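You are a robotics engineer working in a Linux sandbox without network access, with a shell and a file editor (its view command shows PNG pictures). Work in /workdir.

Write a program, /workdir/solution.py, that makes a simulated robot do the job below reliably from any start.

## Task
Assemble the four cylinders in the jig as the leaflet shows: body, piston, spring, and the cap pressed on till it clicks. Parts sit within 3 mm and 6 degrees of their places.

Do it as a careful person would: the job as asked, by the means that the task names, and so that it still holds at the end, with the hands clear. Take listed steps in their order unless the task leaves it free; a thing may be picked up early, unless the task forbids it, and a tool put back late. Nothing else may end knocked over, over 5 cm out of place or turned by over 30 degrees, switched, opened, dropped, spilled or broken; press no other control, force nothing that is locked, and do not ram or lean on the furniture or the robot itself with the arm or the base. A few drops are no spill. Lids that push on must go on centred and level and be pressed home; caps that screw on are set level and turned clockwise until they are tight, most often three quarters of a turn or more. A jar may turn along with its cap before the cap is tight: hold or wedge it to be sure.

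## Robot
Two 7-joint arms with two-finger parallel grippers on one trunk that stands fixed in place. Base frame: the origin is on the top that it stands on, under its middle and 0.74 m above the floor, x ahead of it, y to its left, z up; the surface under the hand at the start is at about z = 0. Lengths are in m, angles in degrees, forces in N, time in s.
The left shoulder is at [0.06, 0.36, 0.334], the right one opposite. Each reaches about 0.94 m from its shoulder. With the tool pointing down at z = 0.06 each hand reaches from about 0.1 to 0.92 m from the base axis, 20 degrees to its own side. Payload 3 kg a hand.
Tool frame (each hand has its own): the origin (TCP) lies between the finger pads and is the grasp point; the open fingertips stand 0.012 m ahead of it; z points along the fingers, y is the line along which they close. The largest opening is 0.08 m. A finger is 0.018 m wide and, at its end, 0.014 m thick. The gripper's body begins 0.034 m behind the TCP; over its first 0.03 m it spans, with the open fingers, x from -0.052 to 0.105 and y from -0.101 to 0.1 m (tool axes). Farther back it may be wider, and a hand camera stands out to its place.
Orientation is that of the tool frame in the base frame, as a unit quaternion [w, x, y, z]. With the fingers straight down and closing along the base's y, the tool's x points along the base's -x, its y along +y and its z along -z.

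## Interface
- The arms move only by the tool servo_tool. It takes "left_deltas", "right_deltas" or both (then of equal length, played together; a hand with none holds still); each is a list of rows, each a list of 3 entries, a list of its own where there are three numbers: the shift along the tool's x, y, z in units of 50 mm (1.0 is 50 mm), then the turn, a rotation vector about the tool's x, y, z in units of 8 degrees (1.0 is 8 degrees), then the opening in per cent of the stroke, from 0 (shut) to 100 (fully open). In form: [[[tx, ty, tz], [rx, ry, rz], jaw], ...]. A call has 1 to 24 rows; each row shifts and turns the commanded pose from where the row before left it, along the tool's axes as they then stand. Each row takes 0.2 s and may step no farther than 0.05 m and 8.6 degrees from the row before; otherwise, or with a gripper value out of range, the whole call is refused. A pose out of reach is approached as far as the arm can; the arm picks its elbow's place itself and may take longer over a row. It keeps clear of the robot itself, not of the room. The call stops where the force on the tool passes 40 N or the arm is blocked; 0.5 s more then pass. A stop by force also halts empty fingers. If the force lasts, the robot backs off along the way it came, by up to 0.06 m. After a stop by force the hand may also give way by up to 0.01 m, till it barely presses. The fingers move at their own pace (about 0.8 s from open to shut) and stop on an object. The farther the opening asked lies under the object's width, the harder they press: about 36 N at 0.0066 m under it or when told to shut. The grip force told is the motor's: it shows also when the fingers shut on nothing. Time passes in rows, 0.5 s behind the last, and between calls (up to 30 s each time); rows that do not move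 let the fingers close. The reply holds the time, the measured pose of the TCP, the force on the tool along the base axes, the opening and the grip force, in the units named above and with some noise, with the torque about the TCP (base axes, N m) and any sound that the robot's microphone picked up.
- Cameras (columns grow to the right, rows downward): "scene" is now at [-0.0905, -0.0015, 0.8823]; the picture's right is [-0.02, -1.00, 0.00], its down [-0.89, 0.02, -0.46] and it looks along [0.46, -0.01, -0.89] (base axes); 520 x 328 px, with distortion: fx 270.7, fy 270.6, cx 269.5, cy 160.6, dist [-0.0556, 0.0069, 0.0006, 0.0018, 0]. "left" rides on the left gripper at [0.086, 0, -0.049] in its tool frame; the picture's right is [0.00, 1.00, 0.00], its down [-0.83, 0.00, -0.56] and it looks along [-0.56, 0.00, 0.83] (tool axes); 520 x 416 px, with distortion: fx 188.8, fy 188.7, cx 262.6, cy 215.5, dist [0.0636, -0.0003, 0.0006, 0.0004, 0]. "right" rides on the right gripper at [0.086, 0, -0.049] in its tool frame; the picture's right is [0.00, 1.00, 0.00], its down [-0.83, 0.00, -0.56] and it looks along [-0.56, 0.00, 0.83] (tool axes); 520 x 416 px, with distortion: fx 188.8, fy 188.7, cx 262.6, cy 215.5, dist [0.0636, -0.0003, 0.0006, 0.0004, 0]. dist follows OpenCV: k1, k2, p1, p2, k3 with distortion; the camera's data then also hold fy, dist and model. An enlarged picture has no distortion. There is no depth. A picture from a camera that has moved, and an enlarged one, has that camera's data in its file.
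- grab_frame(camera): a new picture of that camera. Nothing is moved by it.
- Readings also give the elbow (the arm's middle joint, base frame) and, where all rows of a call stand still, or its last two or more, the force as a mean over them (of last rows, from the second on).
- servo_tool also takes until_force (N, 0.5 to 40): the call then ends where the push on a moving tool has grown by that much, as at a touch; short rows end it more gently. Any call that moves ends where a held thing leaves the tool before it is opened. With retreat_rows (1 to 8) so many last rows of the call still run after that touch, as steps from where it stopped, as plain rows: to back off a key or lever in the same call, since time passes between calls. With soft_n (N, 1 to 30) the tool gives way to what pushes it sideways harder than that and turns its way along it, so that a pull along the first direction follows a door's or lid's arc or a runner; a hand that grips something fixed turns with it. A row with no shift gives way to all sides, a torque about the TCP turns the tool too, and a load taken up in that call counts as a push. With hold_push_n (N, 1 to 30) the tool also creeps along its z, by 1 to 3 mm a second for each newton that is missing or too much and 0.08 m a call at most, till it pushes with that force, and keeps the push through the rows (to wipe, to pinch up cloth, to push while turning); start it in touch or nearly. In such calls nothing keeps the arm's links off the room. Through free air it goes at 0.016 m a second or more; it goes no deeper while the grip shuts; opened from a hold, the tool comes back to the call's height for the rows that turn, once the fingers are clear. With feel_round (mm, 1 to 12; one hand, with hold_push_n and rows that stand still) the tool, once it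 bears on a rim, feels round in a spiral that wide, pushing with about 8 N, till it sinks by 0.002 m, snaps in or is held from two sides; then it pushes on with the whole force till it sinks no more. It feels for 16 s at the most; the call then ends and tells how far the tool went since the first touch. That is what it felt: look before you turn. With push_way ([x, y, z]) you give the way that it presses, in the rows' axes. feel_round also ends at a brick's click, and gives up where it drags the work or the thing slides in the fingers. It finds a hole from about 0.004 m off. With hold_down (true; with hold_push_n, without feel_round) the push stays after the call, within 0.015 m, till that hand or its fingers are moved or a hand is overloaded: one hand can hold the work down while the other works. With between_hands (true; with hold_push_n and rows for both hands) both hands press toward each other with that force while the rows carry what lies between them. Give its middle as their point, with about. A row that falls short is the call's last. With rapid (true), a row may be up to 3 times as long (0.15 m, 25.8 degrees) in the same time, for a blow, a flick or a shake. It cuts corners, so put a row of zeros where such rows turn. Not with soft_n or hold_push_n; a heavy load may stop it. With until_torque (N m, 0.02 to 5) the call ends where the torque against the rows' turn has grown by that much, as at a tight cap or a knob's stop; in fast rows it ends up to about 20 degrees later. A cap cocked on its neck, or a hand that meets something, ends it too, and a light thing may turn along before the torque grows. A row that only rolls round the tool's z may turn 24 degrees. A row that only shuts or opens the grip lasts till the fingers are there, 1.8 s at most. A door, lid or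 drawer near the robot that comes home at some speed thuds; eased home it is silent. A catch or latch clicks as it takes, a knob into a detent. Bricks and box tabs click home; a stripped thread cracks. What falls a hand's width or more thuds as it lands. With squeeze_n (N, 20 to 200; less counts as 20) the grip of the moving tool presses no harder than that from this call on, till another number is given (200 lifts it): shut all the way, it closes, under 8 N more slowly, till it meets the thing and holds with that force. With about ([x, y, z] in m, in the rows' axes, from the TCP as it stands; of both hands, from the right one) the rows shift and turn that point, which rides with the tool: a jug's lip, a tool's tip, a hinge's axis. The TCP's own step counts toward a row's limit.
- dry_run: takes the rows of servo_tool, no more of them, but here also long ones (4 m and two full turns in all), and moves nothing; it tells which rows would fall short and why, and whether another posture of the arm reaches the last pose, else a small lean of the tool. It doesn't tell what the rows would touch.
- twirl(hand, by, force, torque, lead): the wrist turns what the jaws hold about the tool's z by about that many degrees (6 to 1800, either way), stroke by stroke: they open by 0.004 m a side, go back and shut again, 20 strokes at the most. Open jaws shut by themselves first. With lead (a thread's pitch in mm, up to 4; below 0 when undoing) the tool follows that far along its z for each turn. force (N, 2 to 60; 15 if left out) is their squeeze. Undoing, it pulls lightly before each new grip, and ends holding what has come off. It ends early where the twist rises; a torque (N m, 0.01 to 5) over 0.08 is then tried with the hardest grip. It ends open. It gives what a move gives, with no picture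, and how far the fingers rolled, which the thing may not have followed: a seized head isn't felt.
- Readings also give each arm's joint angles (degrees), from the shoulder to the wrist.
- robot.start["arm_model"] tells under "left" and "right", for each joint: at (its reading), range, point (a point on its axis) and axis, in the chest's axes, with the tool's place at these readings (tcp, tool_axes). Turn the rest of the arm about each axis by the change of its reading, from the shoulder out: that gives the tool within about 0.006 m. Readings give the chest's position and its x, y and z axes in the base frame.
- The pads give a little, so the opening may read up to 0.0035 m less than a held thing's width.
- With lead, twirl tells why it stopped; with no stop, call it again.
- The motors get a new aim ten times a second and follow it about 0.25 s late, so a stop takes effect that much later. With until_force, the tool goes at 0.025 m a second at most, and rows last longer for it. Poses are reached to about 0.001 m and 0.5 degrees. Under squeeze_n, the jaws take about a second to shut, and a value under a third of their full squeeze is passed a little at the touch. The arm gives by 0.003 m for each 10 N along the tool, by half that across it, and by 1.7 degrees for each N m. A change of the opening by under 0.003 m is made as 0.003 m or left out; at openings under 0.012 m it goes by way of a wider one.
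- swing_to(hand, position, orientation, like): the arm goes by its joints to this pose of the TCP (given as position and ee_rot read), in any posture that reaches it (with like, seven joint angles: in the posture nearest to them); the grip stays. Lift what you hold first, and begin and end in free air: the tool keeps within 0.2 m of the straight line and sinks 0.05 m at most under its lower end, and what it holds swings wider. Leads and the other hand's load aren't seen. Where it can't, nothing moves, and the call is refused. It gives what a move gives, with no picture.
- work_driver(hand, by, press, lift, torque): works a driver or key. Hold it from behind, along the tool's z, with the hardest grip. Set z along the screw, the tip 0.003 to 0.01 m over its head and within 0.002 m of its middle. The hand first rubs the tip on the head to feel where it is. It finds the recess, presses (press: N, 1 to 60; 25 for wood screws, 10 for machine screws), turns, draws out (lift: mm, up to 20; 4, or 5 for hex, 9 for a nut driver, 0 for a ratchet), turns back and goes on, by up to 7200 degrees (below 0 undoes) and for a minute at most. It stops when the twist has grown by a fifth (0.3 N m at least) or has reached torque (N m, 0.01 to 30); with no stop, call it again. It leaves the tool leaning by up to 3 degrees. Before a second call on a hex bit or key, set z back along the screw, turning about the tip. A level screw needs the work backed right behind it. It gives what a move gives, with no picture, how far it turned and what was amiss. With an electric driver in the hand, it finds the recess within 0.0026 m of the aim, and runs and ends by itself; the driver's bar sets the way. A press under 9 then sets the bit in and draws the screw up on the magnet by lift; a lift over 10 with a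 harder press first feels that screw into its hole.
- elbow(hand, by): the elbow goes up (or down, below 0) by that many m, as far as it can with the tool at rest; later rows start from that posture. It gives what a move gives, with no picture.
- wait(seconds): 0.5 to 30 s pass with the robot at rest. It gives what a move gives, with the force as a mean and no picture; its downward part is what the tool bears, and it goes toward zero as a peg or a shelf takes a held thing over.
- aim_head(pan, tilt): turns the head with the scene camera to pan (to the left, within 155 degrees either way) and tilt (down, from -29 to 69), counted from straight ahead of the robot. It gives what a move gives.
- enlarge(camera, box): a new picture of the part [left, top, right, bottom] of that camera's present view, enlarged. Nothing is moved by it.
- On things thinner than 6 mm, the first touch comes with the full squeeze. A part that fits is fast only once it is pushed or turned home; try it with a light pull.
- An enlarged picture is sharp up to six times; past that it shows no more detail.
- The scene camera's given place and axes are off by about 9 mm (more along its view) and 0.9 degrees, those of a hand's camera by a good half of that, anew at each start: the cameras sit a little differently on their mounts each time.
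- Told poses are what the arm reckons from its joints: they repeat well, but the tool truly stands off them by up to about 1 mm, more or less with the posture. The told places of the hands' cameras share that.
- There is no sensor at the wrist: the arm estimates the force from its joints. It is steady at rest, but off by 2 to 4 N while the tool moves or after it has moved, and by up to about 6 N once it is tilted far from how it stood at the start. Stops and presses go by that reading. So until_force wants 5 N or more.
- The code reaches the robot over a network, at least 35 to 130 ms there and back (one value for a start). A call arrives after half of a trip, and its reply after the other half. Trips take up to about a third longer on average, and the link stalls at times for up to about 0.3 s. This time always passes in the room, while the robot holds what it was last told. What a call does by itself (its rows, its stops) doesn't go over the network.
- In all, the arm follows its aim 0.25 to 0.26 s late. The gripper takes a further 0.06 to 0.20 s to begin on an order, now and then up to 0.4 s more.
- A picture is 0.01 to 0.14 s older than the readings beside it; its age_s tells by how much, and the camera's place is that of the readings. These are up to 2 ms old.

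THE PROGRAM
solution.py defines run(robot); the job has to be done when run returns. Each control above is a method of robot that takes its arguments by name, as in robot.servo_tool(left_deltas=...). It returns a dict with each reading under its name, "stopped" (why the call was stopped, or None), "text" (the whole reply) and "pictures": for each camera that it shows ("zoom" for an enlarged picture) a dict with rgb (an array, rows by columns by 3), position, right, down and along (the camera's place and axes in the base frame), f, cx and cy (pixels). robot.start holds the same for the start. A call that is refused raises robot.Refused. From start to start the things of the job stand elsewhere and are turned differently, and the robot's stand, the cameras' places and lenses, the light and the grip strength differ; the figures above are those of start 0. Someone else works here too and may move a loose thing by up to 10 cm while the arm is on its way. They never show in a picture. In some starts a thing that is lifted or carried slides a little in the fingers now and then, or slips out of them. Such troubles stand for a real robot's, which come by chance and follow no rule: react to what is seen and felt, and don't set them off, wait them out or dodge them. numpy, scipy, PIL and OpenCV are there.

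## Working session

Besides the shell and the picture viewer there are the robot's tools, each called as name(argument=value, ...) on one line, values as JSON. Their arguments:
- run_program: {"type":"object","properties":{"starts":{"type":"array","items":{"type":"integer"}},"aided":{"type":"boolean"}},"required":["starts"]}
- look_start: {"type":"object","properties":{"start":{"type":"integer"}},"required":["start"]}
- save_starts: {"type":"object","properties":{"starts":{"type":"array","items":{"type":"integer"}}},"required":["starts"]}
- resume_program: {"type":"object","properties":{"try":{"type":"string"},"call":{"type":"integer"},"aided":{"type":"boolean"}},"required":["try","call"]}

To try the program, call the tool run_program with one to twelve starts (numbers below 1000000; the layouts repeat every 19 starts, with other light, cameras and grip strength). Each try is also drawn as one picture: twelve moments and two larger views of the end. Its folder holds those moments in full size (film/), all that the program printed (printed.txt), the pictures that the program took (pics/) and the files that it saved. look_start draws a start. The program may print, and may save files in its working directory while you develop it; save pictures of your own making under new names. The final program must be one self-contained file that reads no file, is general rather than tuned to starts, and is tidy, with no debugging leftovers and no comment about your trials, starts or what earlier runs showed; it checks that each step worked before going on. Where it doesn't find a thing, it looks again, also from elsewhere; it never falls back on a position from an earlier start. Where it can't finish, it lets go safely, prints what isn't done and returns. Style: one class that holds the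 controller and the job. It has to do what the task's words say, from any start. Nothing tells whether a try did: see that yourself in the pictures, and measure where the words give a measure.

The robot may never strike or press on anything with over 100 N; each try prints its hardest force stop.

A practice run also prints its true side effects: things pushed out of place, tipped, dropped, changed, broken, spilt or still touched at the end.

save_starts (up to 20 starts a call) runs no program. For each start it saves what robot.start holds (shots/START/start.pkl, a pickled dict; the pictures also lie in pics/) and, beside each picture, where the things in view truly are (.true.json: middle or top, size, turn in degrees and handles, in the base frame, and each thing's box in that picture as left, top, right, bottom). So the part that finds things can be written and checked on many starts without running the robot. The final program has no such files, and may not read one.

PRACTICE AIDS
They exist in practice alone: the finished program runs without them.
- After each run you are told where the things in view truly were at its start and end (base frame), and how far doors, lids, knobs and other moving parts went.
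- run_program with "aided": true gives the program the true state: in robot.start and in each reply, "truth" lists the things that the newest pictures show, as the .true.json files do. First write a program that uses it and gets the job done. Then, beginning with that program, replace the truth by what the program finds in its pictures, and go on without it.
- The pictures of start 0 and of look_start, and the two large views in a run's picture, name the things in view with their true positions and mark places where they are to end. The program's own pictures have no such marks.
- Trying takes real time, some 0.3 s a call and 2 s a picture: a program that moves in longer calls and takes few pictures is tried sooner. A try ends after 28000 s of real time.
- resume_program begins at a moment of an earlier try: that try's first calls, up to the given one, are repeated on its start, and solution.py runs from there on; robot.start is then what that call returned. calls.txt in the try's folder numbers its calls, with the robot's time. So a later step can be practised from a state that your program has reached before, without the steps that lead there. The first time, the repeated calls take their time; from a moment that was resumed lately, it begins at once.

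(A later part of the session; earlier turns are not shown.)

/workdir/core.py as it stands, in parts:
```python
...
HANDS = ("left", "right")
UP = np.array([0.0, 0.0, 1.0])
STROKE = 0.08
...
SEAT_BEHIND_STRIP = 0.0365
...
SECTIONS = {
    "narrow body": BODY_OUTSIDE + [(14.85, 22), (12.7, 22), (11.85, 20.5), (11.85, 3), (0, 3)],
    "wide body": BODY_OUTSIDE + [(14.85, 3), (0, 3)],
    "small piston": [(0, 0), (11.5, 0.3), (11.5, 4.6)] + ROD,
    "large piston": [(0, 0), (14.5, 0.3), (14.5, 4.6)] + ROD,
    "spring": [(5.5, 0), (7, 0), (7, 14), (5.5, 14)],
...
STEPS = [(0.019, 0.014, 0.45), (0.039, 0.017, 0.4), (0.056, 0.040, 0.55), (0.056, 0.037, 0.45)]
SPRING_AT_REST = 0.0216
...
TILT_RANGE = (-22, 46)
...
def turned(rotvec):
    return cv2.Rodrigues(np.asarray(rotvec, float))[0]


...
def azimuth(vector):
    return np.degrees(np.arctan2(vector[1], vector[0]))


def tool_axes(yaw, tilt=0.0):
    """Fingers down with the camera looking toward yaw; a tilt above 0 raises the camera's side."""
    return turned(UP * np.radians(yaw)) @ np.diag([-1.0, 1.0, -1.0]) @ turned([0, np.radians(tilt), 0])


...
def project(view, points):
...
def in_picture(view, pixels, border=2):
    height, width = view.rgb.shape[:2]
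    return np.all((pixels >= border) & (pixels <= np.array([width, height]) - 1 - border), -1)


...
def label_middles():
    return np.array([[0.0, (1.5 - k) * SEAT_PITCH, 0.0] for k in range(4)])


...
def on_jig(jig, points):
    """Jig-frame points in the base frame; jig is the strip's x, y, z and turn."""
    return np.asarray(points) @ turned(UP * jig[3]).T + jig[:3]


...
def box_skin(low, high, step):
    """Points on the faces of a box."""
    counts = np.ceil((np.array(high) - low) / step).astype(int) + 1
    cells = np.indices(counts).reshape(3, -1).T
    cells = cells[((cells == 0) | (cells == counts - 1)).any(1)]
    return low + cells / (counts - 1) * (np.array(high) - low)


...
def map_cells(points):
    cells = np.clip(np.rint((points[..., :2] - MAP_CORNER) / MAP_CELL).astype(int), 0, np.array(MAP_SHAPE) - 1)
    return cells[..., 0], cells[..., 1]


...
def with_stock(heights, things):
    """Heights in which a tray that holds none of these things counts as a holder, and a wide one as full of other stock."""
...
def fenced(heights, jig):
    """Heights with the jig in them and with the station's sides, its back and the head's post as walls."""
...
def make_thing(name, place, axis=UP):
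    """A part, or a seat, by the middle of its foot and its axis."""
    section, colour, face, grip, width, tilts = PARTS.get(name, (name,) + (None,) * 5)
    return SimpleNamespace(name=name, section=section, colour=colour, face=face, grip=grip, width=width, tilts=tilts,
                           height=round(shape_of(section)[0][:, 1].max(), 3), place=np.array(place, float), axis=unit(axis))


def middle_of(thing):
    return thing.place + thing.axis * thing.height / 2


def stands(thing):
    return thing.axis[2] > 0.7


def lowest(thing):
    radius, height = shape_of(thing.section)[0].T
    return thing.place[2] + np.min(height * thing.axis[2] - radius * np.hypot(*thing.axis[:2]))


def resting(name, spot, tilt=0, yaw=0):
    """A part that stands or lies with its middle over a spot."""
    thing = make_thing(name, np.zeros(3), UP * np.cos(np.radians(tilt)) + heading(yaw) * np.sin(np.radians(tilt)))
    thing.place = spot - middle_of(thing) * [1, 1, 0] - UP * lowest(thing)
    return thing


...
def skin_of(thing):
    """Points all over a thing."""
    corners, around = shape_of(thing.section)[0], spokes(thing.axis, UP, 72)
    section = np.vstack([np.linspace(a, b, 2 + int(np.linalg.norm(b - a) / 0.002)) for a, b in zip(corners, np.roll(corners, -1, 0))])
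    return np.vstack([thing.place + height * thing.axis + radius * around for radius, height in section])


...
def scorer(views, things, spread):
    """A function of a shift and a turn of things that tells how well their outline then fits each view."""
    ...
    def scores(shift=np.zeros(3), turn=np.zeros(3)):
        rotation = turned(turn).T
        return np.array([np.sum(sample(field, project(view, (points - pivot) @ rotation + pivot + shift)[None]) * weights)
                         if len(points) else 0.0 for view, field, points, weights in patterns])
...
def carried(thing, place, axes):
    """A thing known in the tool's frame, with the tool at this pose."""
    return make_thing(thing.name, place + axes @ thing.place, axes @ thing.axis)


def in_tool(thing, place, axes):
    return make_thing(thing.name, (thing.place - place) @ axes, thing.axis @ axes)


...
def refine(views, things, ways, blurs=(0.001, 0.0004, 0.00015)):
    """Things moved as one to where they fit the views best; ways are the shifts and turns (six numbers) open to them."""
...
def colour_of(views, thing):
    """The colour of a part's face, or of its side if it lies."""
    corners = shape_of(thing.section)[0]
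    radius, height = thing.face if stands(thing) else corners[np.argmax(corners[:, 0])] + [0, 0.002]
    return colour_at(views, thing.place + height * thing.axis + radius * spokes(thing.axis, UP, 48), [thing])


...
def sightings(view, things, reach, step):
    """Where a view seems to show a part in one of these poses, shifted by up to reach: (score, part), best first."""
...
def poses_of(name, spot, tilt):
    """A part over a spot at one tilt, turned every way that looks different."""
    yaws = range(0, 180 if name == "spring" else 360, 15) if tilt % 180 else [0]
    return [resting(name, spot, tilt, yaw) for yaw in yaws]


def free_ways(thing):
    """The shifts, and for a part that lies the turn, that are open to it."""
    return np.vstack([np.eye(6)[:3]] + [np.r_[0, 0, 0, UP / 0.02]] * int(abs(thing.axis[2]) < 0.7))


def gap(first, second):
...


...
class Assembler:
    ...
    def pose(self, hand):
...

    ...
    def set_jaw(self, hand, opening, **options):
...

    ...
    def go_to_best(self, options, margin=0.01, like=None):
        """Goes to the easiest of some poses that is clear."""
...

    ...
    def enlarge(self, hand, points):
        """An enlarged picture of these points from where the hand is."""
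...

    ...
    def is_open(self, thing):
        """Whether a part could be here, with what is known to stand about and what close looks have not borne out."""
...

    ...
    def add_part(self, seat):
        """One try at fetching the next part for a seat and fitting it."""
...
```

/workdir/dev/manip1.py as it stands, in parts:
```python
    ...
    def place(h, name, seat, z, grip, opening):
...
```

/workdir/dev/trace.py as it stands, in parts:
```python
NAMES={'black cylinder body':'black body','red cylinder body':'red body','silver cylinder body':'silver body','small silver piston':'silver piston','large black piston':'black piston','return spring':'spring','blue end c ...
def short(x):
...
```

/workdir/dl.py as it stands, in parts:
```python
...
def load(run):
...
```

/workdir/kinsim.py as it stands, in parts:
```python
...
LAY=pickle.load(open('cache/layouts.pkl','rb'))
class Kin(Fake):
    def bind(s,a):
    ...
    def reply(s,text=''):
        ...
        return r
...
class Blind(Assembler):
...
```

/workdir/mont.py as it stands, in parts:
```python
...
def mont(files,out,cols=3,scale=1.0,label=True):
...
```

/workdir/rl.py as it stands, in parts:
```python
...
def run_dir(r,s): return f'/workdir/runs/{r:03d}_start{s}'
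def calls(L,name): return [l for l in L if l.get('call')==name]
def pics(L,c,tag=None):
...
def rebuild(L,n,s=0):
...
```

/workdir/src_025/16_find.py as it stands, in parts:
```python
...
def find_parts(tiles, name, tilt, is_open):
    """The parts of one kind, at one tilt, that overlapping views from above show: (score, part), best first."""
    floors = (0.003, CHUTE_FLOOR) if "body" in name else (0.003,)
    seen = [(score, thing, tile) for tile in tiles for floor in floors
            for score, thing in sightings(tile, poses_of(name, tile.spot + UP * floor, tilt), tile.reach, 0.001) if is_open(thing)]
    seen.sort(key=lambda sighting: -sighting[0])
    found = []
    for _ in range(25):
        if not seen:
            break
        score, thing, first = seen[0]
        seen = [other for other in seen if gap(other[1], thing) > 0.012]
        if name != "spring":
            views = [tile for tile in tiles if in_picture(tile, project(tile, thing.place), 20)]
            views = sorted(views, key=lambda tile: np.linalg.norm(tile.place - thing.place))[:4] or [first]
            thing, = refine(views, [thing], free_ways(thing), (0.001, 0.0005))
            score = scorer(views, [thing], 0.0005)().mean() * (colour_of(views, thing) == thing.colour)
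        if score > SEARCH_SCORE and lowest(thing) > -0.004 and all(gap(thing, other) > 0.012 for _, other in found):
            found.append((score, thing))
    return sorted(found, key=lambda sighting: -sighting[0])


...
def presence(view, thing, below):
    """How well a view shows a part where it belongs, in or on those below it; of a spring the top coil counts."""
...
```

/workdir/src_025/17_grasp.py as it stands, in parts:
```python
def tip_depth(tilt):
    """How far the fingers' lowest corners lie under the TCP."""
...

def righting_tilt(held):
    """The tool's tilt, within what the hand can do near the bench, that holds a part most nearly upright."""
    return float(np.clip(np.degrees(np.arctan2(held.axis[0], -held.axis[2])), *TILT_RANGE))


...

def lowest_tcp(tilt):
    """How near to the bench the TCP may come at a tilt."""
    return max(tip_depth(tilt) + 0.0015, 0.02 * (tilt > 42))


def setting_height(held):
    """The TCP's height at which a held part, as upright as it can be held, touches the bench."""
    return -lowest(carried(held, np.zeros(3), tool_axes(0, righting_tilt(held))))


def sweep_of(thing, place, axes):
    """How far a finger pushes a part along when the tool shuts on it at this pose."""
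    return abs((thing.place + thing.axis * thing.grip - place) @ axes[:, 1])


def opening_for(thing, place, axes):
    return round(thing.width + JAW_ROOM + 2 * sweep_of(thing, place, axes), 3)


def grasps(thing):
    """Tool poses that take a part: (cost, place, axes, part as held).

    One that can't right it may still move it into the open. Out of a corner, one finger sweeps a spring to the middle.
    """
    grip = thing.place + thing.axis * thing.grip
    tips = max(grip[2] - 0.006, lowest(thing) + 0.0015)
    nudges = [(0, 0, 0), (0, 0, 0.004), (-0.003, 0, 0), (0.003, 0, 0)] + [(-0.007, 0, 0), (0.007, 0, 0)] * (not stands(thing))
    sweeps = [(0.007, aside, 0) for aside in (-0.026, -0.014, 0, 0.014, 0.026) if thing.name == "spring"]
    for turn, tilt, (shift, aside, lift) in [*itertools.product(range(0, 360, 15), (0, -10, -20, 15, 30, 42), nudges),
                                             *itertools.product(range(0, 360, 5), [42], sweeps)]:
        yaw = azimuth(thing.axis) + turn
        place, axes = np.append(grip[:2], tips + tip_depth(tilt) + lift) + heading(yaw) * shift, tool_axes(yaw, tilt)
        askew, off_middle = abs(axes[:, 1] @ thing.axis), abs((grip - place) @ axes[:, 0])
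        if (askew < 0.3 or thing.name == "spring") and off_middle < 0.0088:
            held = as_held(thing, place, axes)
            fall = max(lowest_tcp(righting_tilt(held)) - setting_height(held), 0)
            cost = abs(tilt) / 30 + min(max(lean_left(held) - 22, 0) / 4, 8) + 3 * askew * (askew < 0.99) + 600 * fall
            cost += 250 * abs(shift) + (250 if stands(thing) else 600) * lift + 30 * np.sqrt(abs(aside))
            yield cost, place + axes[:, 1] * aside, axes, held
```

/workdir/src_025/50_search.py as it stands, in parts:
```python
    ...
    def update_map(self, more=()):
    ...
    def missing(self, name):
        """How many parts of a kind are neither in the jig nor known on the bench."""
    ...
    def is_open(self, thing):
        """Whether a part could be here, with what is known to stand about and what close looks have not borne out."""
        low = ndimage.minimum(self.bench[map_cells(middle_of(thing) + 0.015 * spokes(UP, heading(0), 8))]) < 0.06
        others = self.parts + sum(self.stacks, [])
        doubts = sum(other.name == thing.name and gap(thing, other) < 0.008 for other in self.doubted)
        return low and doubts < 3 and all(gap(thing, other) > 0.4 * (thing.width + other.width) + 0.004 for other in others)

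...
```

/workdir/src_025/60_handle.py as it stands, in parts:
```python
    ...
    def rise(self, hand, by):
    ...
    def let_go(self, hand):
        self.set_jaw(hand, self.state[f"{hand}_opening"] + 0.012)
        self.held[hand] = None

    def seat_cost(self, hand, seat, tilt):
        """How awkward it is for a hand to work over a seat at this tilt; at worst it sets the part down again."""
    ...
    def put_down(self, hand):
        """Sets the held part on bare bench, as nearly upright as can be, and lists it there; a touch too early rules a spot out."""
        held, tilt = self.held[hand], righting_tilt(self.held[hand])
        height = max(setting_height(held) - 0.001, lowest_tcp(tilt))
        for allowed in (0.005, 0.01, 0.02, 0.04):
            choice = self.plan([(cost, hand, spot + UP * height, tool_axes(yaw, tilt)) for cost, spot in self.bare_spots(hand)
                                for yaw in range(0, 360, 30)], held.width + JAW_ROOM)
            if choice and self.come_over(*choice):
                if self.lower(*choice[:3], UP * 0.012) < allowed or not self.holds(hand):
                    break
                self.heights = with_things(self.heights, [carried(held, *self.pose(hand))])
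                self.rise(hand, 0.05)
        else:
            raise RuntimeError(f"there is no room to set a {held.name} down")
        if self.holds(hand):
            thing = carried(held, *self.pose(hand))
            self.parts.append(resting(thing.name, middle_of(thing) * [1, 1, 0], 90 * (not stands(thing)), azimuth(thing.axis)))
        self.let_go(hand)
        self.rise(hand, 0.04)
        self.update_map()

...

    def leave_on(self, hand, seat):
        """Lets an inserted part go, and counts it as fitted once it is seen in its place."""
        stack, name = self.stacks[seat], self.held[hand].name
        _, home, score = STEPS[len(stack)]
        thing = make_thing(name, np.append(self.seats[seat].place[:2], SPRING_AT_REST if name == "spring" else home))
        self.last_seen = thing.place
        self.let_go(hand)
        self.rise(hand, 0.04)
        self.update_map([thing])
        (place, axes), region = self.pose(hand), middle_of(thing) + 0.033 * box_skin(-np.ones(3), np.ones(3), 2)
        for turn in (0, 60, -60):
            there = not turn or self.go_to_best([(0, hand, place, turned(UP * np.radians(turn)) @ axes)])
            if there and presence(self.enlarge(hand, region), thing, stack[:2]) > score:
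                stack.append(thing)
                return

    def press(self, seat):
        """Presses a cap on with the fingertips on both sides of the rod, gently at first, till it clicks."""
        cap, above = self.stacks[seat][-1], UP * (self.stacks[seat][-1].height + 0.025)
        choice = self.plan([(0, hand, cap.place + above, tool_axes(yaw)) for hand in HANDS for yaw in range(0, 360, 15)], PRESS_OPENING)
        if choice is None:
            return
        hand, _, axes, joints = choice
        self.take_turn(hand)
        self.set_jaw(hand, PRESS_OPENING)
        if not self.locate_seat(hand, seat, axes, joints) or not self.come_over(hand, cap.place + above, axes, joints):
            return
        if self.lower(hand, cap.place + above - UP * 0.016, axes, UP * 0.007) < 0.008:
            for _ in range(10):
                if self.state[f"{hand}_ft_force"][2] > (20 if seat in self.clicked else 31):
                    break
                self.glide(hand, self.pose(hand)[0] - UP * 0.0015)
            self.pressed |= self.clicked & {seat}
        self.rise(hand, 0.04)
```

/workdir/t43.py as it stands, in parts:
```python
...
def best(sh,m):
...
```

View /workdir/v/a.png

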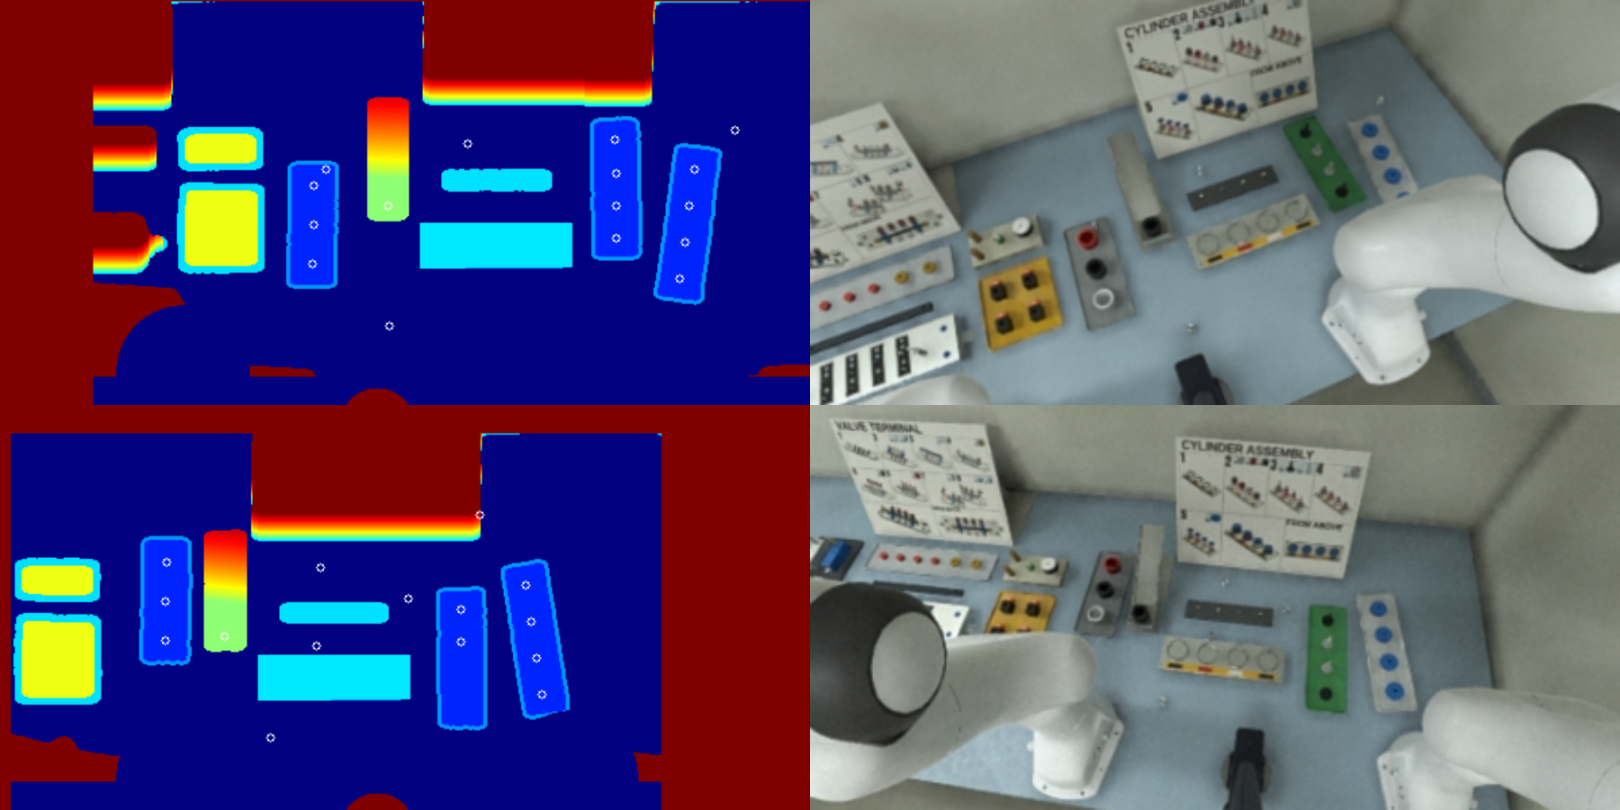

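```bash
cd /workdir && python3 - <<'EOF'
from rl import *
from mont import mont
L=load(run_dir(28,40)); last={}
for l in L:
    if 'pic' in l and 300<l['n']<450:
        for t in l['truth'] or []:
            if 'tray' in t['name'] and t['centre'][1]>0 and t['centre'][1]<0.2 or 'spring' in t['name'] and t['centre'][1]>0.05:
                k=(t['name'],); v=(np.round(t['centre'],3).tolist(),t['yaw'])
                if last.get(k)!=v: print(l['n'],t['name'],v); last[k]=v
L=load(run_dir(28,47))
c=calls(L,'survey')[0]; V=[v for v in pics(L,c) if v.l['tag']=='scan' and v.l['box'] is not None]
ims=[]
for v in V:
    for name,p in (('black piston',(0.19,-0.155,0.004)),('silver piston',(0.25,-0.155,0.004))):
        th=make_thing(name,p); u=project(v,th.place)
        if in_picture(v,u,10):
            th,=refine([v],[th],free_ways(th),(0.001,0.0005)); sc=scorer([v],[th],0.0005)()[0]
            print(v.l['n'],name,np.round(v.place,2),round(sc,2),colour_of([v],th),short(th))
            x,y=np.int32(u); im=bgr(v)[max(y-70,0):y+70,max(x-70,0):x+70]; ims.append(cv2.resize(im,None,fx=2,fy=2))
mont(ims,'v/a.png',4,1)
EOF
```

```text
303 return spring ([0.437, 0.095, 0.01], -91.0)
345 return spring ([0.462, 0.088, 0.01], 20.0)
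345 long grey tray ([0.356, 0.118, 0.005], -91.0)
362 return spring ([0.463, 0.087, 0.01], 20.0)
362 long grey tray ([0.358, 0.117, 0.005], -91.0)
403 return spring ([0.464, 0.087, 0.01], 20.0)
423 return spring ([0.464, 0.087, 0.01], 19.0)
446 return spring ([0.514, 0.139, 0.007], 22.0)
446 long grey tray ([0.36, 0.117, 0.005], -91.0)
87 black piston [0.14 0.02 0.35] 0.63 black <black piston [191.5, -156.0, 4.4] ax[0.0, 0.0, 1.0]>
87 silver piston [0.14 0.02 0.35] 0.58 silver <silver piston [251.8, -155.6, 4.0] ax[0.0, 0.0, 1.0]>
99 black piston [ 0.29 -0.1   0.35] 0.58 black <black piston [189.0, -157.8, -0.5] ax[0.0, 0.0, 1.0]>
99 silver piston [ 0.29 -0.1   0.35] 0.69 silver <silver piston [250.5, -156.3, 5.6] ax[0.0, 0.0, 1.0]>
104 black piston [ 0.14 -0.11  0.35] 0.76 black <black piston [190.6, -154.9, 4.8] ax[0.0, 0.0, 1.0]>
104 silver piston [ 0.14 -0.11  0.35] 0.59 silver <silver piston [250.8, -154.4, 4.5] ax[0.0, 0.0, 1.0]>
109 black piston [ 0.14 -0.23  0.4 ] 0.57 black <black piston [189.4, -156.1, 5.0] ax[0.0, 0.0, 1.0]>
109 silver piston [ 0.14 -0.23  0.4 ] 0.64 silver <silver piston [249.8, -154.7, 3.3] ax[0.0, 0.0, 1.0]>
112 black piston [ 0.29 -0.23  0.35] 0.75 black <black piston [188.4, -156.5, 0.6] ax[0.0, 0.0, 1.0]>
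112 silver piston [ 0.29 -0.23  0.35] 0.89 silver <silver piston [249.5, -156.6, 5.2] ax[0.0, 0.0, 1.0]>
```

```bash
cd /workdir && cat > t74.py <<'EOF'
from rl import *
def tiles_of(L,c):
    V=[v for v in pics(L,c) if v.l['tag']=='scan']; T=[]
    for w,v in zip(V[::2],V[1::2]):
        h,wd=v.rgb.shape[:2]; d=v.axes@np.r_[(np.array([wd/2,h/2])-v.centre)/v.focal,1]
        v.spot=v.place-d*v.place[2]/d[2]; v.reach=0.34*0.35; v.whole=w; T.append(v)
    return T
if __name__=='__main__':
  L=load(run_dir(28,47)); c=calls(L,'survey')[0]; T=tiles_of(L,c); a=rebuild(L,c['n'],47); a.parts=[t for t in a.parts if 'piston' not in t.name and t.name!='spring']
  for name in ('silver piston','black piston'):
    seen = [(score, thing, tile) for tile in T for score, thing in sightings(tile, poses_of(name, tile.spot + UP * 0.003, 0), tile.reach, 0.001) if a.is_open(thing)]
    seen.sort(key=lambda s:-s[0]); print(name,len(seen))
    for k in range(30):
        if not seen: break
        score, thing, first = seen[0]
        seen = [other for other in seen if gap(other[1], thing) > 0.012]
        views = [tile for tile in T if in_picture(tile, project(tile, thing.place), 20)]
        views = sorted(views, key=lambda tile: np.linalg.norm(tile.place - thing.place))[:4] or [first]
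        t2, = refine(views, [thing], free_ways(thing), (0.001, 0.0005))
        s2=scorer(views,[t2],0.0005)()
        if k<8 or s2.mean()>0.4: print(k,round(score,2),short(thing.place),short(t2.place),np.round(s2,2),[v.l['n'] for v in views],colour_of(views,t2))
EOF
python3 t74.py
```

```text
silver piston 219
0 0.59 [446.9, 100.9, 3.0] [445.4, 101.3, -27.1] [0.33 0.16] [37, 93] silver
1 0.57 [390.8, -56.7, 3.0] [392.0, -59.3, -8.9] [0.24 0.2  0.1  0.13] [96, 93, 99, 90] silver
2 0.55 [132.8, 198.4, 3.0] [132.9, 198.3, -15.0] [0.3  0.24] [31, 46] black
3 0.54 [250.4, -157.1, 3.0] [249.3, -155.9, 3.5] [0.42 0.86 0.16 0.48] [99, 112, 104, 109] silver
4 0.53 [301.7, 111.1, 3.0] [299.0, 115.0, 1.6] [0.29 0.15 0.18] [34, 90, 43] black
5 0.52 [310.2, -155.5, 3.0] [309.5, -155.7, 5.0] [0.53 0.8 ] [99, 112] silver
6 0.5 [308.2, 552.0, 3.0] [306.7, 553.2, 3.7] [0.37 0.11] [63, 54] black
7 0.47 [362.3, 106.3, 3.0] [364.2, 107.0, -15.5] [ 0.19  0.21  0.09 -0.01] [34, 37, 90, 93] black
black piston 144
0 0.6 [190.9, -155.0, 3.0] [191.3, -156.2, 4.7] [0.55 0.42 0.16 0.61] [104, 99, 112, 87] black
1 0.54 [309.3, 554.2, 3.0] [307.6, 553.7, 10.6] [0.33 0.14] [63, 54] black
2 0.53 [369.8, -155.0, 3.0] [369.8, -155.6, 3.4] [0.57 0.47 0.55 0.49] [96, 99, 115, 112] black
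3 0.5 [447.0, 100.9, 3.0] [446.3, 107.9, 22.8] [0.36 0.03] [37, 93] silver
4 0.48 [133.1, 198.4, 3.0] [132.9, 192.0, 27.6] [0.37 0.03] [31, 46] silver
5 0.48 [301.7, 111.1, 3.0] [299.1, 115.9, 14.2] [0.26 0.16 0.17] [34, 90, 43] black
6 0.47 [391.2, -56.6, 3.0] [392.1, -59.6, -8.9] [0.24 0.14 0.1  0.06] [96, 93, 99, 90] silver
7 0.46 [308.9, 630.9, 3.0] [306.5, 612.9, 39.0] [0.28] [63] black
13 0.44 [309.5, -154.4, 3.0] [309.5, -155.7, 4.5] [0.42 0.63] [99, 112] silver
```

```bash
cd /workdir && cp -r src src_028 && python3 - <<'EOF'
def sub(p,*pairs):
    s=open(p).read()
    for a,b in pairs:
        assert s.count(a)==1,(p,a,s.count(a)); s=s.replace(a,b)
    open(p,'w').write(s)
s=open('src/17_grasp.py').read()
head=s[:s.index("def righting_tilt")]; tail=s[s.index("def sweep_of"):]
mid='''def lowest_tcp(tilt):
    """How near to the bench the TCP may come at a tilt, for the fingertips, the side block and the camera."""
    sine, cosine = np.sin(np.radians(tilt)), np.cos(np.radians(tilt))
    return max(tip_depth(tilt) + 0.0015, max(0.052 * sine, -0.105 * sine) - 0.034 * cosine + 0.006)


def setting_height(held, tilt):
    """The TCP's height at which a held part touches the bench."""
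    return -lowest(carried(held, np.zeros(3), tool_axes(0, tilt)))


def righting_tilt(held):
    """The tool's tilt that holds a part most nearly upright while the hand can still bring it down to the bench."""
    upright = np.degrees(np.arctan2(held.axis[0], -held.axis[2]))
    tilt = np.clip(upright, *TILT_RANGE)
    for farther in np.linspace(tilt, upright, 1 + int(abs(upright - tilt) / 3))[1:]:
        if setting_height(held, farther) < lowest_tcp(farther):
            break
        tilt = farther
    return float(tilt)


def lean_of(axis):
    return np.degrees(np.arccos(np.clip(axis[2], -1, 1)))


def lean_left(held):
    """The angle by which a held part still leans at that tilt."""
    return lean_of(tool_axes(0, righting_tilt(held)) @ held.axis)


def as_held(thing, place, axes):
    """A part in the frame of a tool that shuts on it here; a spring is counted whichever end up suits best."""
    held = in_tool(thing, place, axes)
    return min(held, make_thing(held.name, held.place + held.axis * held.height, -held.axis), key=lean_left) if thing.name == "spring" else held


def settled(thing):
    """A part as it comes to rest when it is let go on the bench."""
    tilt = min((0,) + thing.tilts, key=lambda tilt: abs(tilt - lean_of(thing.axis)))
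    return resting(thing.name, (middle_of(thing) if tilt else thing.place) * [1, 1, 0], tilt, azimuth(thing.axis))


'''
open('src/17_grasp.py','w').write(head+mid+tail)
sub('src/17_grasp.py',
("""            fall = max(lowest_tcp(righting_tilt(held)) - setting_height(held), 0)
            cost = abs(tilt) / 30 + min(max(lean_left(held) - 22, 0) / 4, 8) + 3 * askew * (askew < 0.99) + 600 * fall
""","""            righting = righting_tilt(held)
            fall = max(lowest_tcp(righting) - setting_height(held, righting), 0)
            cost = abs(tilt) / 30 + np.interp(lean_left(held), (22, 54, 100, 180), (0, 8, 9, 20)) + 3 * askew * (askew < 0.99) + 600 * fall
"""))
sub('src/60_handle.py',
("max(setting_height(held) - 0.001","max(setting_height(held, tilt) - 0.001"),
("""            thing = carried(held, *self.pose(hand))
            self.parts.append(resting(thing.name, middle_of(thing) * [1, 1, 0], 90 * (not stands(thing)), azimuth(thing.axis)))
""","""            self.parts.append(settled(carried(held, *self.pose(hand))))
"""))
s=open('src/60_handle.py').read()
old=s[s.index("    def leave_on"):s.index("    def press")]
new='''    def confirm(self, hand, seat):
        """Counts a seat's next part as fitted if the hand, which is over the seat, sees it in its place."""
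        stack = self.stacks[seat]
        name, (_, home, score) = self.wanted[seat][len(stack)], STEPS[len(stack)]
        thing = make_thing(name, np.append(self.seats[seat].place[:2], SPRING_AT_REST if name == "spring" else home))
        self.update_map([thing])
        (place, axes), region = self.pose(hand), middle_of(thing) + 0.033 * box_skin(-np.ones(3), np.ones(3), 2)
        for turn in (0, 60, -60):
            there = not turn or self.go_to_best([(0, hand, place, turned(UP * np.radians(turn)) @ axes)])
            if there and presence(self.enlarge(hand, region), thing, stack[:2]) > score:
                stack.append(thing)
                return

    def leave_on(self, hand, seat):
        self.last_seen = self.seats[seat].place
        self.let_go(hand)
        self.rise(hand, 0.04)
        self.confirm(hand, seat)

    def search_seats(self, hand, name, point):
        """Looks whether a part that was lost near a seat has fallen into its place."""
        self.set_jaw(hand, STROKE)
        for seat in np.argsort([np.linalg.norm((seat.place - point)[:2]) for seat in self.seats]):
            place, due = self.seats[seat].place, self.wanted[seat][len(self.stacks[seat]):][:1]
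            if self.missing(name) > 0 and due == [name] and np.linalg.norm((place - point)[:2]) < 0.1:
                if self.go_to_best([(0, hand, place + UP * 0.086, tool_axes(yaw)) for yaw in range(0, 360, 30)]):
                    self.confirm(hand, seat)

'''
open('src/60_handle.py','w').write(s.replace(old,new))
sub('src/70_job.py',("""            self.held[hand] = None
""","""            self.held[hand] = None
            self.search_seats(hand, name, self.last_seen)
"""))
sub('src/16_find.py',("""            score = scorer(views, [thing], 0.0005)().mean() * (colour_of(views, thing) == thing.colour)
""","""            scores = np.sort(scorer(views, [thing], 0.0005)())[int(len(views) > 2):]
            score = scores.mean() * (colour_of(views, thing) == thing.colour)
"""))
sub('src/50_search.py',("        return low and doubts < 3 and","        return low and thing.place[0] > 0.05 and doubts < 3 and"))
EOF
./build.sh trace; cat t50.py | head -30; cat t61.py | head -30
```

```text
from rl import *
import collections
O=collections.defaultdict(list)
for d in sum([glob.glob(f'runs/{int(r):03d}_*') for r in sys.argv[1:]],[]):
    L=load(d); W=[c for c in calls(L,'add_part')][-1]['stacks']
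    for c in calls(L,'leave_on')+calls(L,'insert'):
        h,seat=c['args'][:2]; name=c['held'][h].name; step=0 if 'body' in name else 1 if 'piston' in name else 2 if name=='spring' else 3
        have=step+(c['call']=='leave_on')
        colour=('black','red','silver','black')[seat]; names=[colour+' body','silver piston' if colour=='black' else 'black piston','spring','cap']
        xy=c['seats'][seat].place[:2]; T=[make_thing(n,np.append(xy,z)) for n,z in zip(names,(0.014,0.017,SPRING_AT_REST,0.037))]
        for v in pics(L,c,'leave_on' if c['call']=='leave_on' else 'measure'):
            e=v.place-T[0].place; el=int(np.degrees(np.arctan2(e[2],np.hypot(*e[:2]))))
            for k in (have-1,have):
                if 0<=k<4: O[k,k<have,c['call']].append((round(float(presence(v,T[k],T[:min(k,2)])),2),el,d[-8:],v.l['n']))
for k in sorted(O): print(k,len(O[k]),sorted(O[k],reverse=not k[1])[:4])
from rl import *
def lateral(a,p,R):
    P=p+a.hand_skin@R.T; best=0.05
    for z in np.arange(0.01,0.16,0.005):
        D=ndimage.distance_transform_edt(a.bench[330:420]<z+0.0025)*MAP_CELL-ndimage.distance_transform_edt(a.bench[330:420]>=z+0.0025)*MAP_CELL
        Q=P[abs(P[:,2]-z)<=0.0025]; i,j=map_cells(Q); k=(i>=330)&(i<420)
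        if k.any(): best=min(best,D[i[k]-330,j[k]].min())
    return best
for r,s in ((23,6),(24,8),(22,15)):
    L=load(run_dir(r,s))
    for c in [c for c in calls(L,'pick') if c['args'][0].name=='spring' and c['args'][0].place[0]>0.43 and c["args"][0].place[1]>0.17][:1]:
        a=rebuild(L,c['n0'],s); th,seat=c['args']; a.bench=with_stock(a.bench,[c for c in calls(L,"survey")][0]["parts"]+a.seats); a.parts=[t for t in a.parts if gap(t,th)>0.005]; a.update_map(); print(s,short(th))
        for k in range(4):
            t=time.time(); ch=a.plan_grasp(th,seat,HANDS); h,p,R,q=ch
            print('  ',short(list(ch)),'open',opening_for(th,p,R),'room %.3f lateral %.3f'%(a.tool_room(p,R,a.hand_skin),lateral(a,p,R)),'%.1fs'%(time.time()-t)); a.failed_grasps.append(ch)
```

```bash
cd /workdir && cat > t75.py <<'EOF'
from kinsim import *
# righting tests: a toppled part at several places
def trial(s,name,tilt,spot,yaw,seat):
    J,bench,T=LAY[s]; R=Kin(s); a=Blind(R); R.bind(a); a.state=R.reply(); a.ev=[]; a.log=[]
    jig=J['left']; a.jig={h:jig for h in HANDS}; a.bench=fenced(np.where(bench>1,0,bench),jig)
    for label,colour in zip(label_middles(),('black','red','silver','black')):
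        a.wanted.append([colour+' body','silver piston' if colour=='black' else 'black piston','spring','cap']); a.stacks.append([]); a.seats.append(make_thing('seat',on_jig(jig,label+[SEAT_BEHIND_STRIP,0,0])))
    step=a.wanted[seat].index(name)
    for k in range(4): a.stacks[k]=[make_thing(n,np.append(a.seats[k].place[:2],z)) for n,z in zip(a.wanted[k][:step],(0.014,0.017,0.0216))]
    a.bench=with_stock(a.bench,[resting(NAMES[t['name']],np.array(t['centre'])) for t in T]+a.seats); a.update_map()
    spot=on_jig(jig,[*spot,-0.014]); th=resting(name,spot,tilt,yaw); h=a.bench[map_cells(skin_of(th))].max()
    if h>0.005: return
    th.place[2]+=h; a.parts=[th]; a.update_map(); t0=time.time(); leans=[]
    f=a.let_go
    def g(hand): leans.append(round(lean_of(carried(a.held[hand],*a.pose(hand)).axis))); f(hand)
    a.let_go=g
    for n in range(6):
        try: a.add_part(seat)
        except RuntimeError as e: a.ev.append(str(e)); break
        if len(a.stacks[seat])>step: break
    print(s,short(spot),yaw,'OK' if len(a.stacks[seat])>step else 'FAIL',n+1,'leans',leans,'tilts',[l[0]+str(l[1]) for l in a.log],R.bad,[e for e in a.ev if 'slant' not in e and 'down' not in e],'%.0fs'%(time.time()-t0),flush=True)
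name,tilt,seat=sys.argv[1],int(sys.argv[2]),int(sys.argv[3]); rng=np.random.default_rng(int(sys.argv[4]))
for k in range(int(sys.argv[5])):
    trial(int(rng.integers(19)),name,tilt,(rng.uniform(-0.1,0.25),rng.uniform(-0.35,0.35)),int(rng.integers(360)),seat)
EOF
(python3 t75.py "black piston" 108 1 0 30 > v/k1.txt 2>&1 &  python3 t75.py "silver piston" 103 0 1 30 > v/k2.txt 2>&1; wait); cut -c1-200 v/k1.txt v/k2.txt; python3 t50.py 28 | cut -c1-250
```

```text
1 [445.9, 369.2, 0.0] 5 OK 3 leans [80, 39, 0] tilts ['r30', 'r58', 'l-10', 'l61', 'l15', 'l15'] [] [] 14s
10 [444.8, -270.1, 0.0] 336 OK 2 leans [26, 0] tilts ['r-20', 'r62', 'r0', 'r0'] [] [] 4s
7 [173.9, 140.9, 0.0] 308 OK 2 leans [24, 0] tilts ['r-20', 'r64', 'r30', 'r30'] [] [] 5s
16 [463.8, 58.8, 0.0] 63 OK 3 leans [66, 26, 0] tilts ['r15', 'r58', 'l-20', 'l62', 'l15', 'l15'] [] [] 9s
0 [395.6, 82.3, 0.0] 44 OK 6 leans [62, 66, 104, 93, 27, 0] tilts ['r15', 'r61', 'r15', 'r58', 'r42', 'r46', 'r30', 'r46', 'r-20', 'r61', 'r0', 'r0'] [] [] 9s
15 [401.1, 184.7, 0.0] 353 OK 3 leans [62, 31, 0] tilts ['r15', 'r61', 'r-20', 'r61', 'r30', 'r30'] [] [] 10s
10 [360.6, -46.3, 0.0] 128 OK 2 leans [45, 0] tilts ['l-10', 'l55', 'l30', 'l30'] [] [] 6s
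12 [214.6, -154.2, 0.0] 121 OK 2 leans [34, 0] tilts ['l-10', 'l64', 'l30', 'l30'] [] [] 10s
17 [242.6, -333.4, 0.0] 286 OK 2 leans [35, 0] tilts ['r42', 'r-35', 'r0', 'r0'] [] [] 5s
10 [229.1, -207.3, 0.0] 145 OK 2 leans [24, 0] tilts ['l-20', 'l64', 'l30', 'l30'] [] [] 4s
16 [491.1, -64.7, 0.0] 71 FAIL 6 leans [104, 87, 87, 87, 87, 87] tilts ['l42', 'l46', 'l30', 'l52', 'l30', 'l52', 'l30', 'l52', 'l30', 'l52', 'l30', 'l52'] [] [] 6s
7 [496.1, -20.2, 0.0] 158 OK 2 leans [27, 0] tilts ['l-20', 'l61', 'l30', 'l30'] [] [] 7s
1 [418.6, 228.0, 0.0] 149 OK 2 leans [31, 0] tilts ['r-20', 'r61', 'r30', 'r30'] [] [] 5s
17 [201.9, 140.5, 0.0] 335 OK 2 leans [34, 0] tilts ['r-10', 'r64', 'r30', 'r30'] [] [] 5s
8 [493.6, -219.6, 0.0] 184 OK 2 leans [25, 0] tilts ['l-20', 'l58', 'r0', 'r0'] [] [] 4s
2 [207.5, -287.9, 0.0] 163 FAIL 6 leans [] tilts [] [] ['search:silver piston', 'search:silver piston', 'search:silver piston', 'search:silver piston', 'search:silver piston', 'search:silver piston'] 
17 [253.5, 155.5, 0.0] 73 OK 2 leans [28, 0] tilts ['r-10', 'r65', 'r30', 'r30'] [] [] 5s
8 [202.3, 116.6, 0.0] 185 OK 2 leans [39, 0] tilts ['l30', 'l-34', 'l15', 'l15'] [] [] 7s
4 [251.7, 268.0, 0.0] 213 OK 2 leans [39, 0] tilts ['r0', 'r67', 'r-20', 'r-20'] [] [] 6s
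1 [448.5, 208.6, 0.0] 53 FAIL 6 leans [88, 82, 82, 82, 82, 82] tilts ['r30', 'r46', 'r30', 'r52', 'r30', 'r52', 'r30', 'r52', 'r30', 'r52', 'r30', 'r52'] [] [] 8s
14 [229.2, 241.3, 0.0] 283 OK 2 leans [28, 0] tilts ['r-10', 'r65', 'r30', 'r30'] [] [] 5s
6 [190.6, 328.5, 0.0] 68 FAIL 6 leans [] tilts [] [] ['search:silver piston', 'search:silver piston', 'search:silver piston', 'search:silver piston', 'search:silver piston', 'search:silver piston'] 11
12 [468.7, -138.5, 0.0] 310 FAIL 6 leans [76, 75, 75, 75, 75, 75] tilts ['l0', 'l-28', 'l0', 'l-28', 'l0', 'l-28', 'l0', 'l-28', 'l0', 'l-28', 'l0', 'l-28'] [] [] 8s
11 [163.8, 181.5, 0.0] 98 OK 2 leans [47, 0] tilts ['r0', 'r58', 'r15', 'r15'] [] [] 7s
4 [453.4, -122.5, 0.0] 259 OK 2 leans [31, 0] tilts ['r-20', 'r55', 'r0', 'r0'] [] [] 3s
18 [214.2, -32.1, 0.0] 346 OK 2 leans [28, 0] tilts ['l-10', 'l65', 'l30', 'l30'] [] [] 5s
18 [471.5, 92.3, 0.0] 297 OK 2 leans [31, 0] tilts ['r-10', 'r62', 'r-10', 'r-10'] [] [] 6s
16 [184.1, 258.3, 0.0] 299 OK 2 leans [29, 0] tilts ['r-20', 'r58', 'r30', 'r30'] [] [] 5s
(0, False, 'insert') 32 [(0.37, 89, '_start20', 157), (0.36, 88, '_start47', 158), (0.36, 88, '_start29', 164), (0.36, 87, '_start51', 174)]
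(0, True, 'insert') 34 [(0.56, 89, '_start40', 246), (0.61, 88, '_start43', 245), (0.65, 89, '_start47', 361), (0.66, 88, '_start29', 258)]
(0, True, 'leave_on') 32 [(0.6, 54, '_start56', 184), (0.65, 72, '_start29', 194), (0.66, 78, '_start34', 184), (0.67, 78, '_start51', 182)]
(1, False, 'insert') 34 [(0.83, 86, '_start34', 271), (0.79, 86, '_start34', 361), (0.78, 86, '_start34', 316), (0.58, 88, '_start56', 240)]
(1, False, 'leave_on') 32 [(0.35, 53, '_start47', 144), (0.31, 46, '_start47', 209), (0.28, 78, '_start51', 201), (0.21, 54, '_start20', 143)]
(1, True, 'insert') 29 [(0.46, 88, '_start40', 282), (0.51, 87, '_start43', 373), (0.51, 88, '_start43', 281), (0.53, 88, '_start51', 307)]
(1, True, 'leave_on') 29 [(0.53, 65, '_start20', 239), (0.56, 73, '_start20', 221), (0.56, 74, '_start40', 215), (0.6, 73, '_start40', 236)]
(2, False, 'insert') 29 [(0.41, 88, '_start20', 389), (0.38, 89, '_start40', 456), (0.35, 88, '_start40', 282), (0.35, 87, '_start47', 402)]
(2, False, 'leave_on') 29 [(0.45, 57, '_start47', 387), (0.41, 64, '_start47', 229), (0.39, 74, '_start43', 211), (0.37, 57, '_start56', 547)]
(2, True, 'insert') 29 [(0.74, 87, '_start47', 474), (0.75, 87, '_start34', 1009), (0.77, 89, '_start34', 1044), (0.78, 88, '_start40', 481)]
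(2, True, 'leave_on') 29 [(0.73, 73, '_start43', 289), (0.78, 73, '_start40', 290), (0.8, 55, '_start47', 446), (0.8, 55, '_start47', 464)]
(3, False, 'insert') 29 [(0.0, 89, '_start47', 541), (0.0, 89, '_start43', 492), (0.0, 89, '_start43', 462), (0.0, 89, '_start40', 593)]
(3, False, 'leave_on') 29 [(0.0, 83, '_start56', 604), (0.0, 74, '_start56', 567), (0.0, 73, '_start47', 428), (0.0, 73, '_start43', 289)]
(3, True, 'leave_on') 29 [(0.71, 55, '_start29', 467), (0.75, 55, '_start29', 500), (0.76, 56, '_start43', 470), (0.76, 72, '_start51', 395)]
```

```bash
cd /workdir && cat > t76.py <<'EOF'
from rl import *
import collections
core.SECTIONS['rod']=[(0,18),(4,18),(4,36),(2.75,39),(0,39)]
O=collections.defaultdict(list)
for d in sum([glob.glob(f'runs/{int(r):03d}_*[0-9]') for r in sys.argv[1:]],[]):
    L=load(d)
    for c in calls(L,'leave_on'):
        h,seat=c['args'][:2]; name=c['held'][h].name; step=0 if 'body' in name else 1 if 'piston' in name else 2
        if step>1: continue
        colour=('black','red','silver','black')[seat]; names=[colour+' body','silver piston' if colour=='black' else 'black piston']
        xy=c['seats'][seat].place[:2]; T=[make_thing(n,np.append(xy,z)) for n,z in zip(names,(0.014,0.017))]
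        for v in pics(L,c,'leave_on'):
            v.screens=T[:1]
            sh,=refine([v],[T[1]],np.eye(6)[:2],(0.001,0.0004)); whole=scorer([v],[sh],0.0004)()[0]
            rod=scorer([v],[make_thing('rod',sh.place)],0.0004)()[0]
            O[step].append((round(float(whole),2),round(float(rod),2),round(float(whole+rod)/2,2),d[-8:],v.l['n']))
for k in (0,1):
    for j in range(3): print(k,j,len(O[k]),[x[j] for x in sorted(O[k],key=lambda x:x[j],reverse=not k)[:8]])
EOF
python3 t76.py 28 25 24 23
```

```text
0 0 112 [0.39, 0.35, 0.31, 0.29, 0.28, 0.27, 0.25, 0.23]
0 1 112 [0.46, 0.35, 0.31, 0.31, 0.29, 0.27, 0.26, 0.24]
0 2 112 [0.43, 0.35, 0.31, 0.29, 0.26, 0.25, 0.25, 0.24]
1 0 109 [0.47, 0.52, 0.53, 0.53, 0.54, 0.56, 0.56, 0.56]
1 1 109 [0.45, 0.54, 0.54, 0.54, 0.57, 0.57, 0.58, 0.58]
1 2 109 [0.49, 0.52, 0.55, 0.55, 0.56, 0.56, 0.57, 0.58]
```

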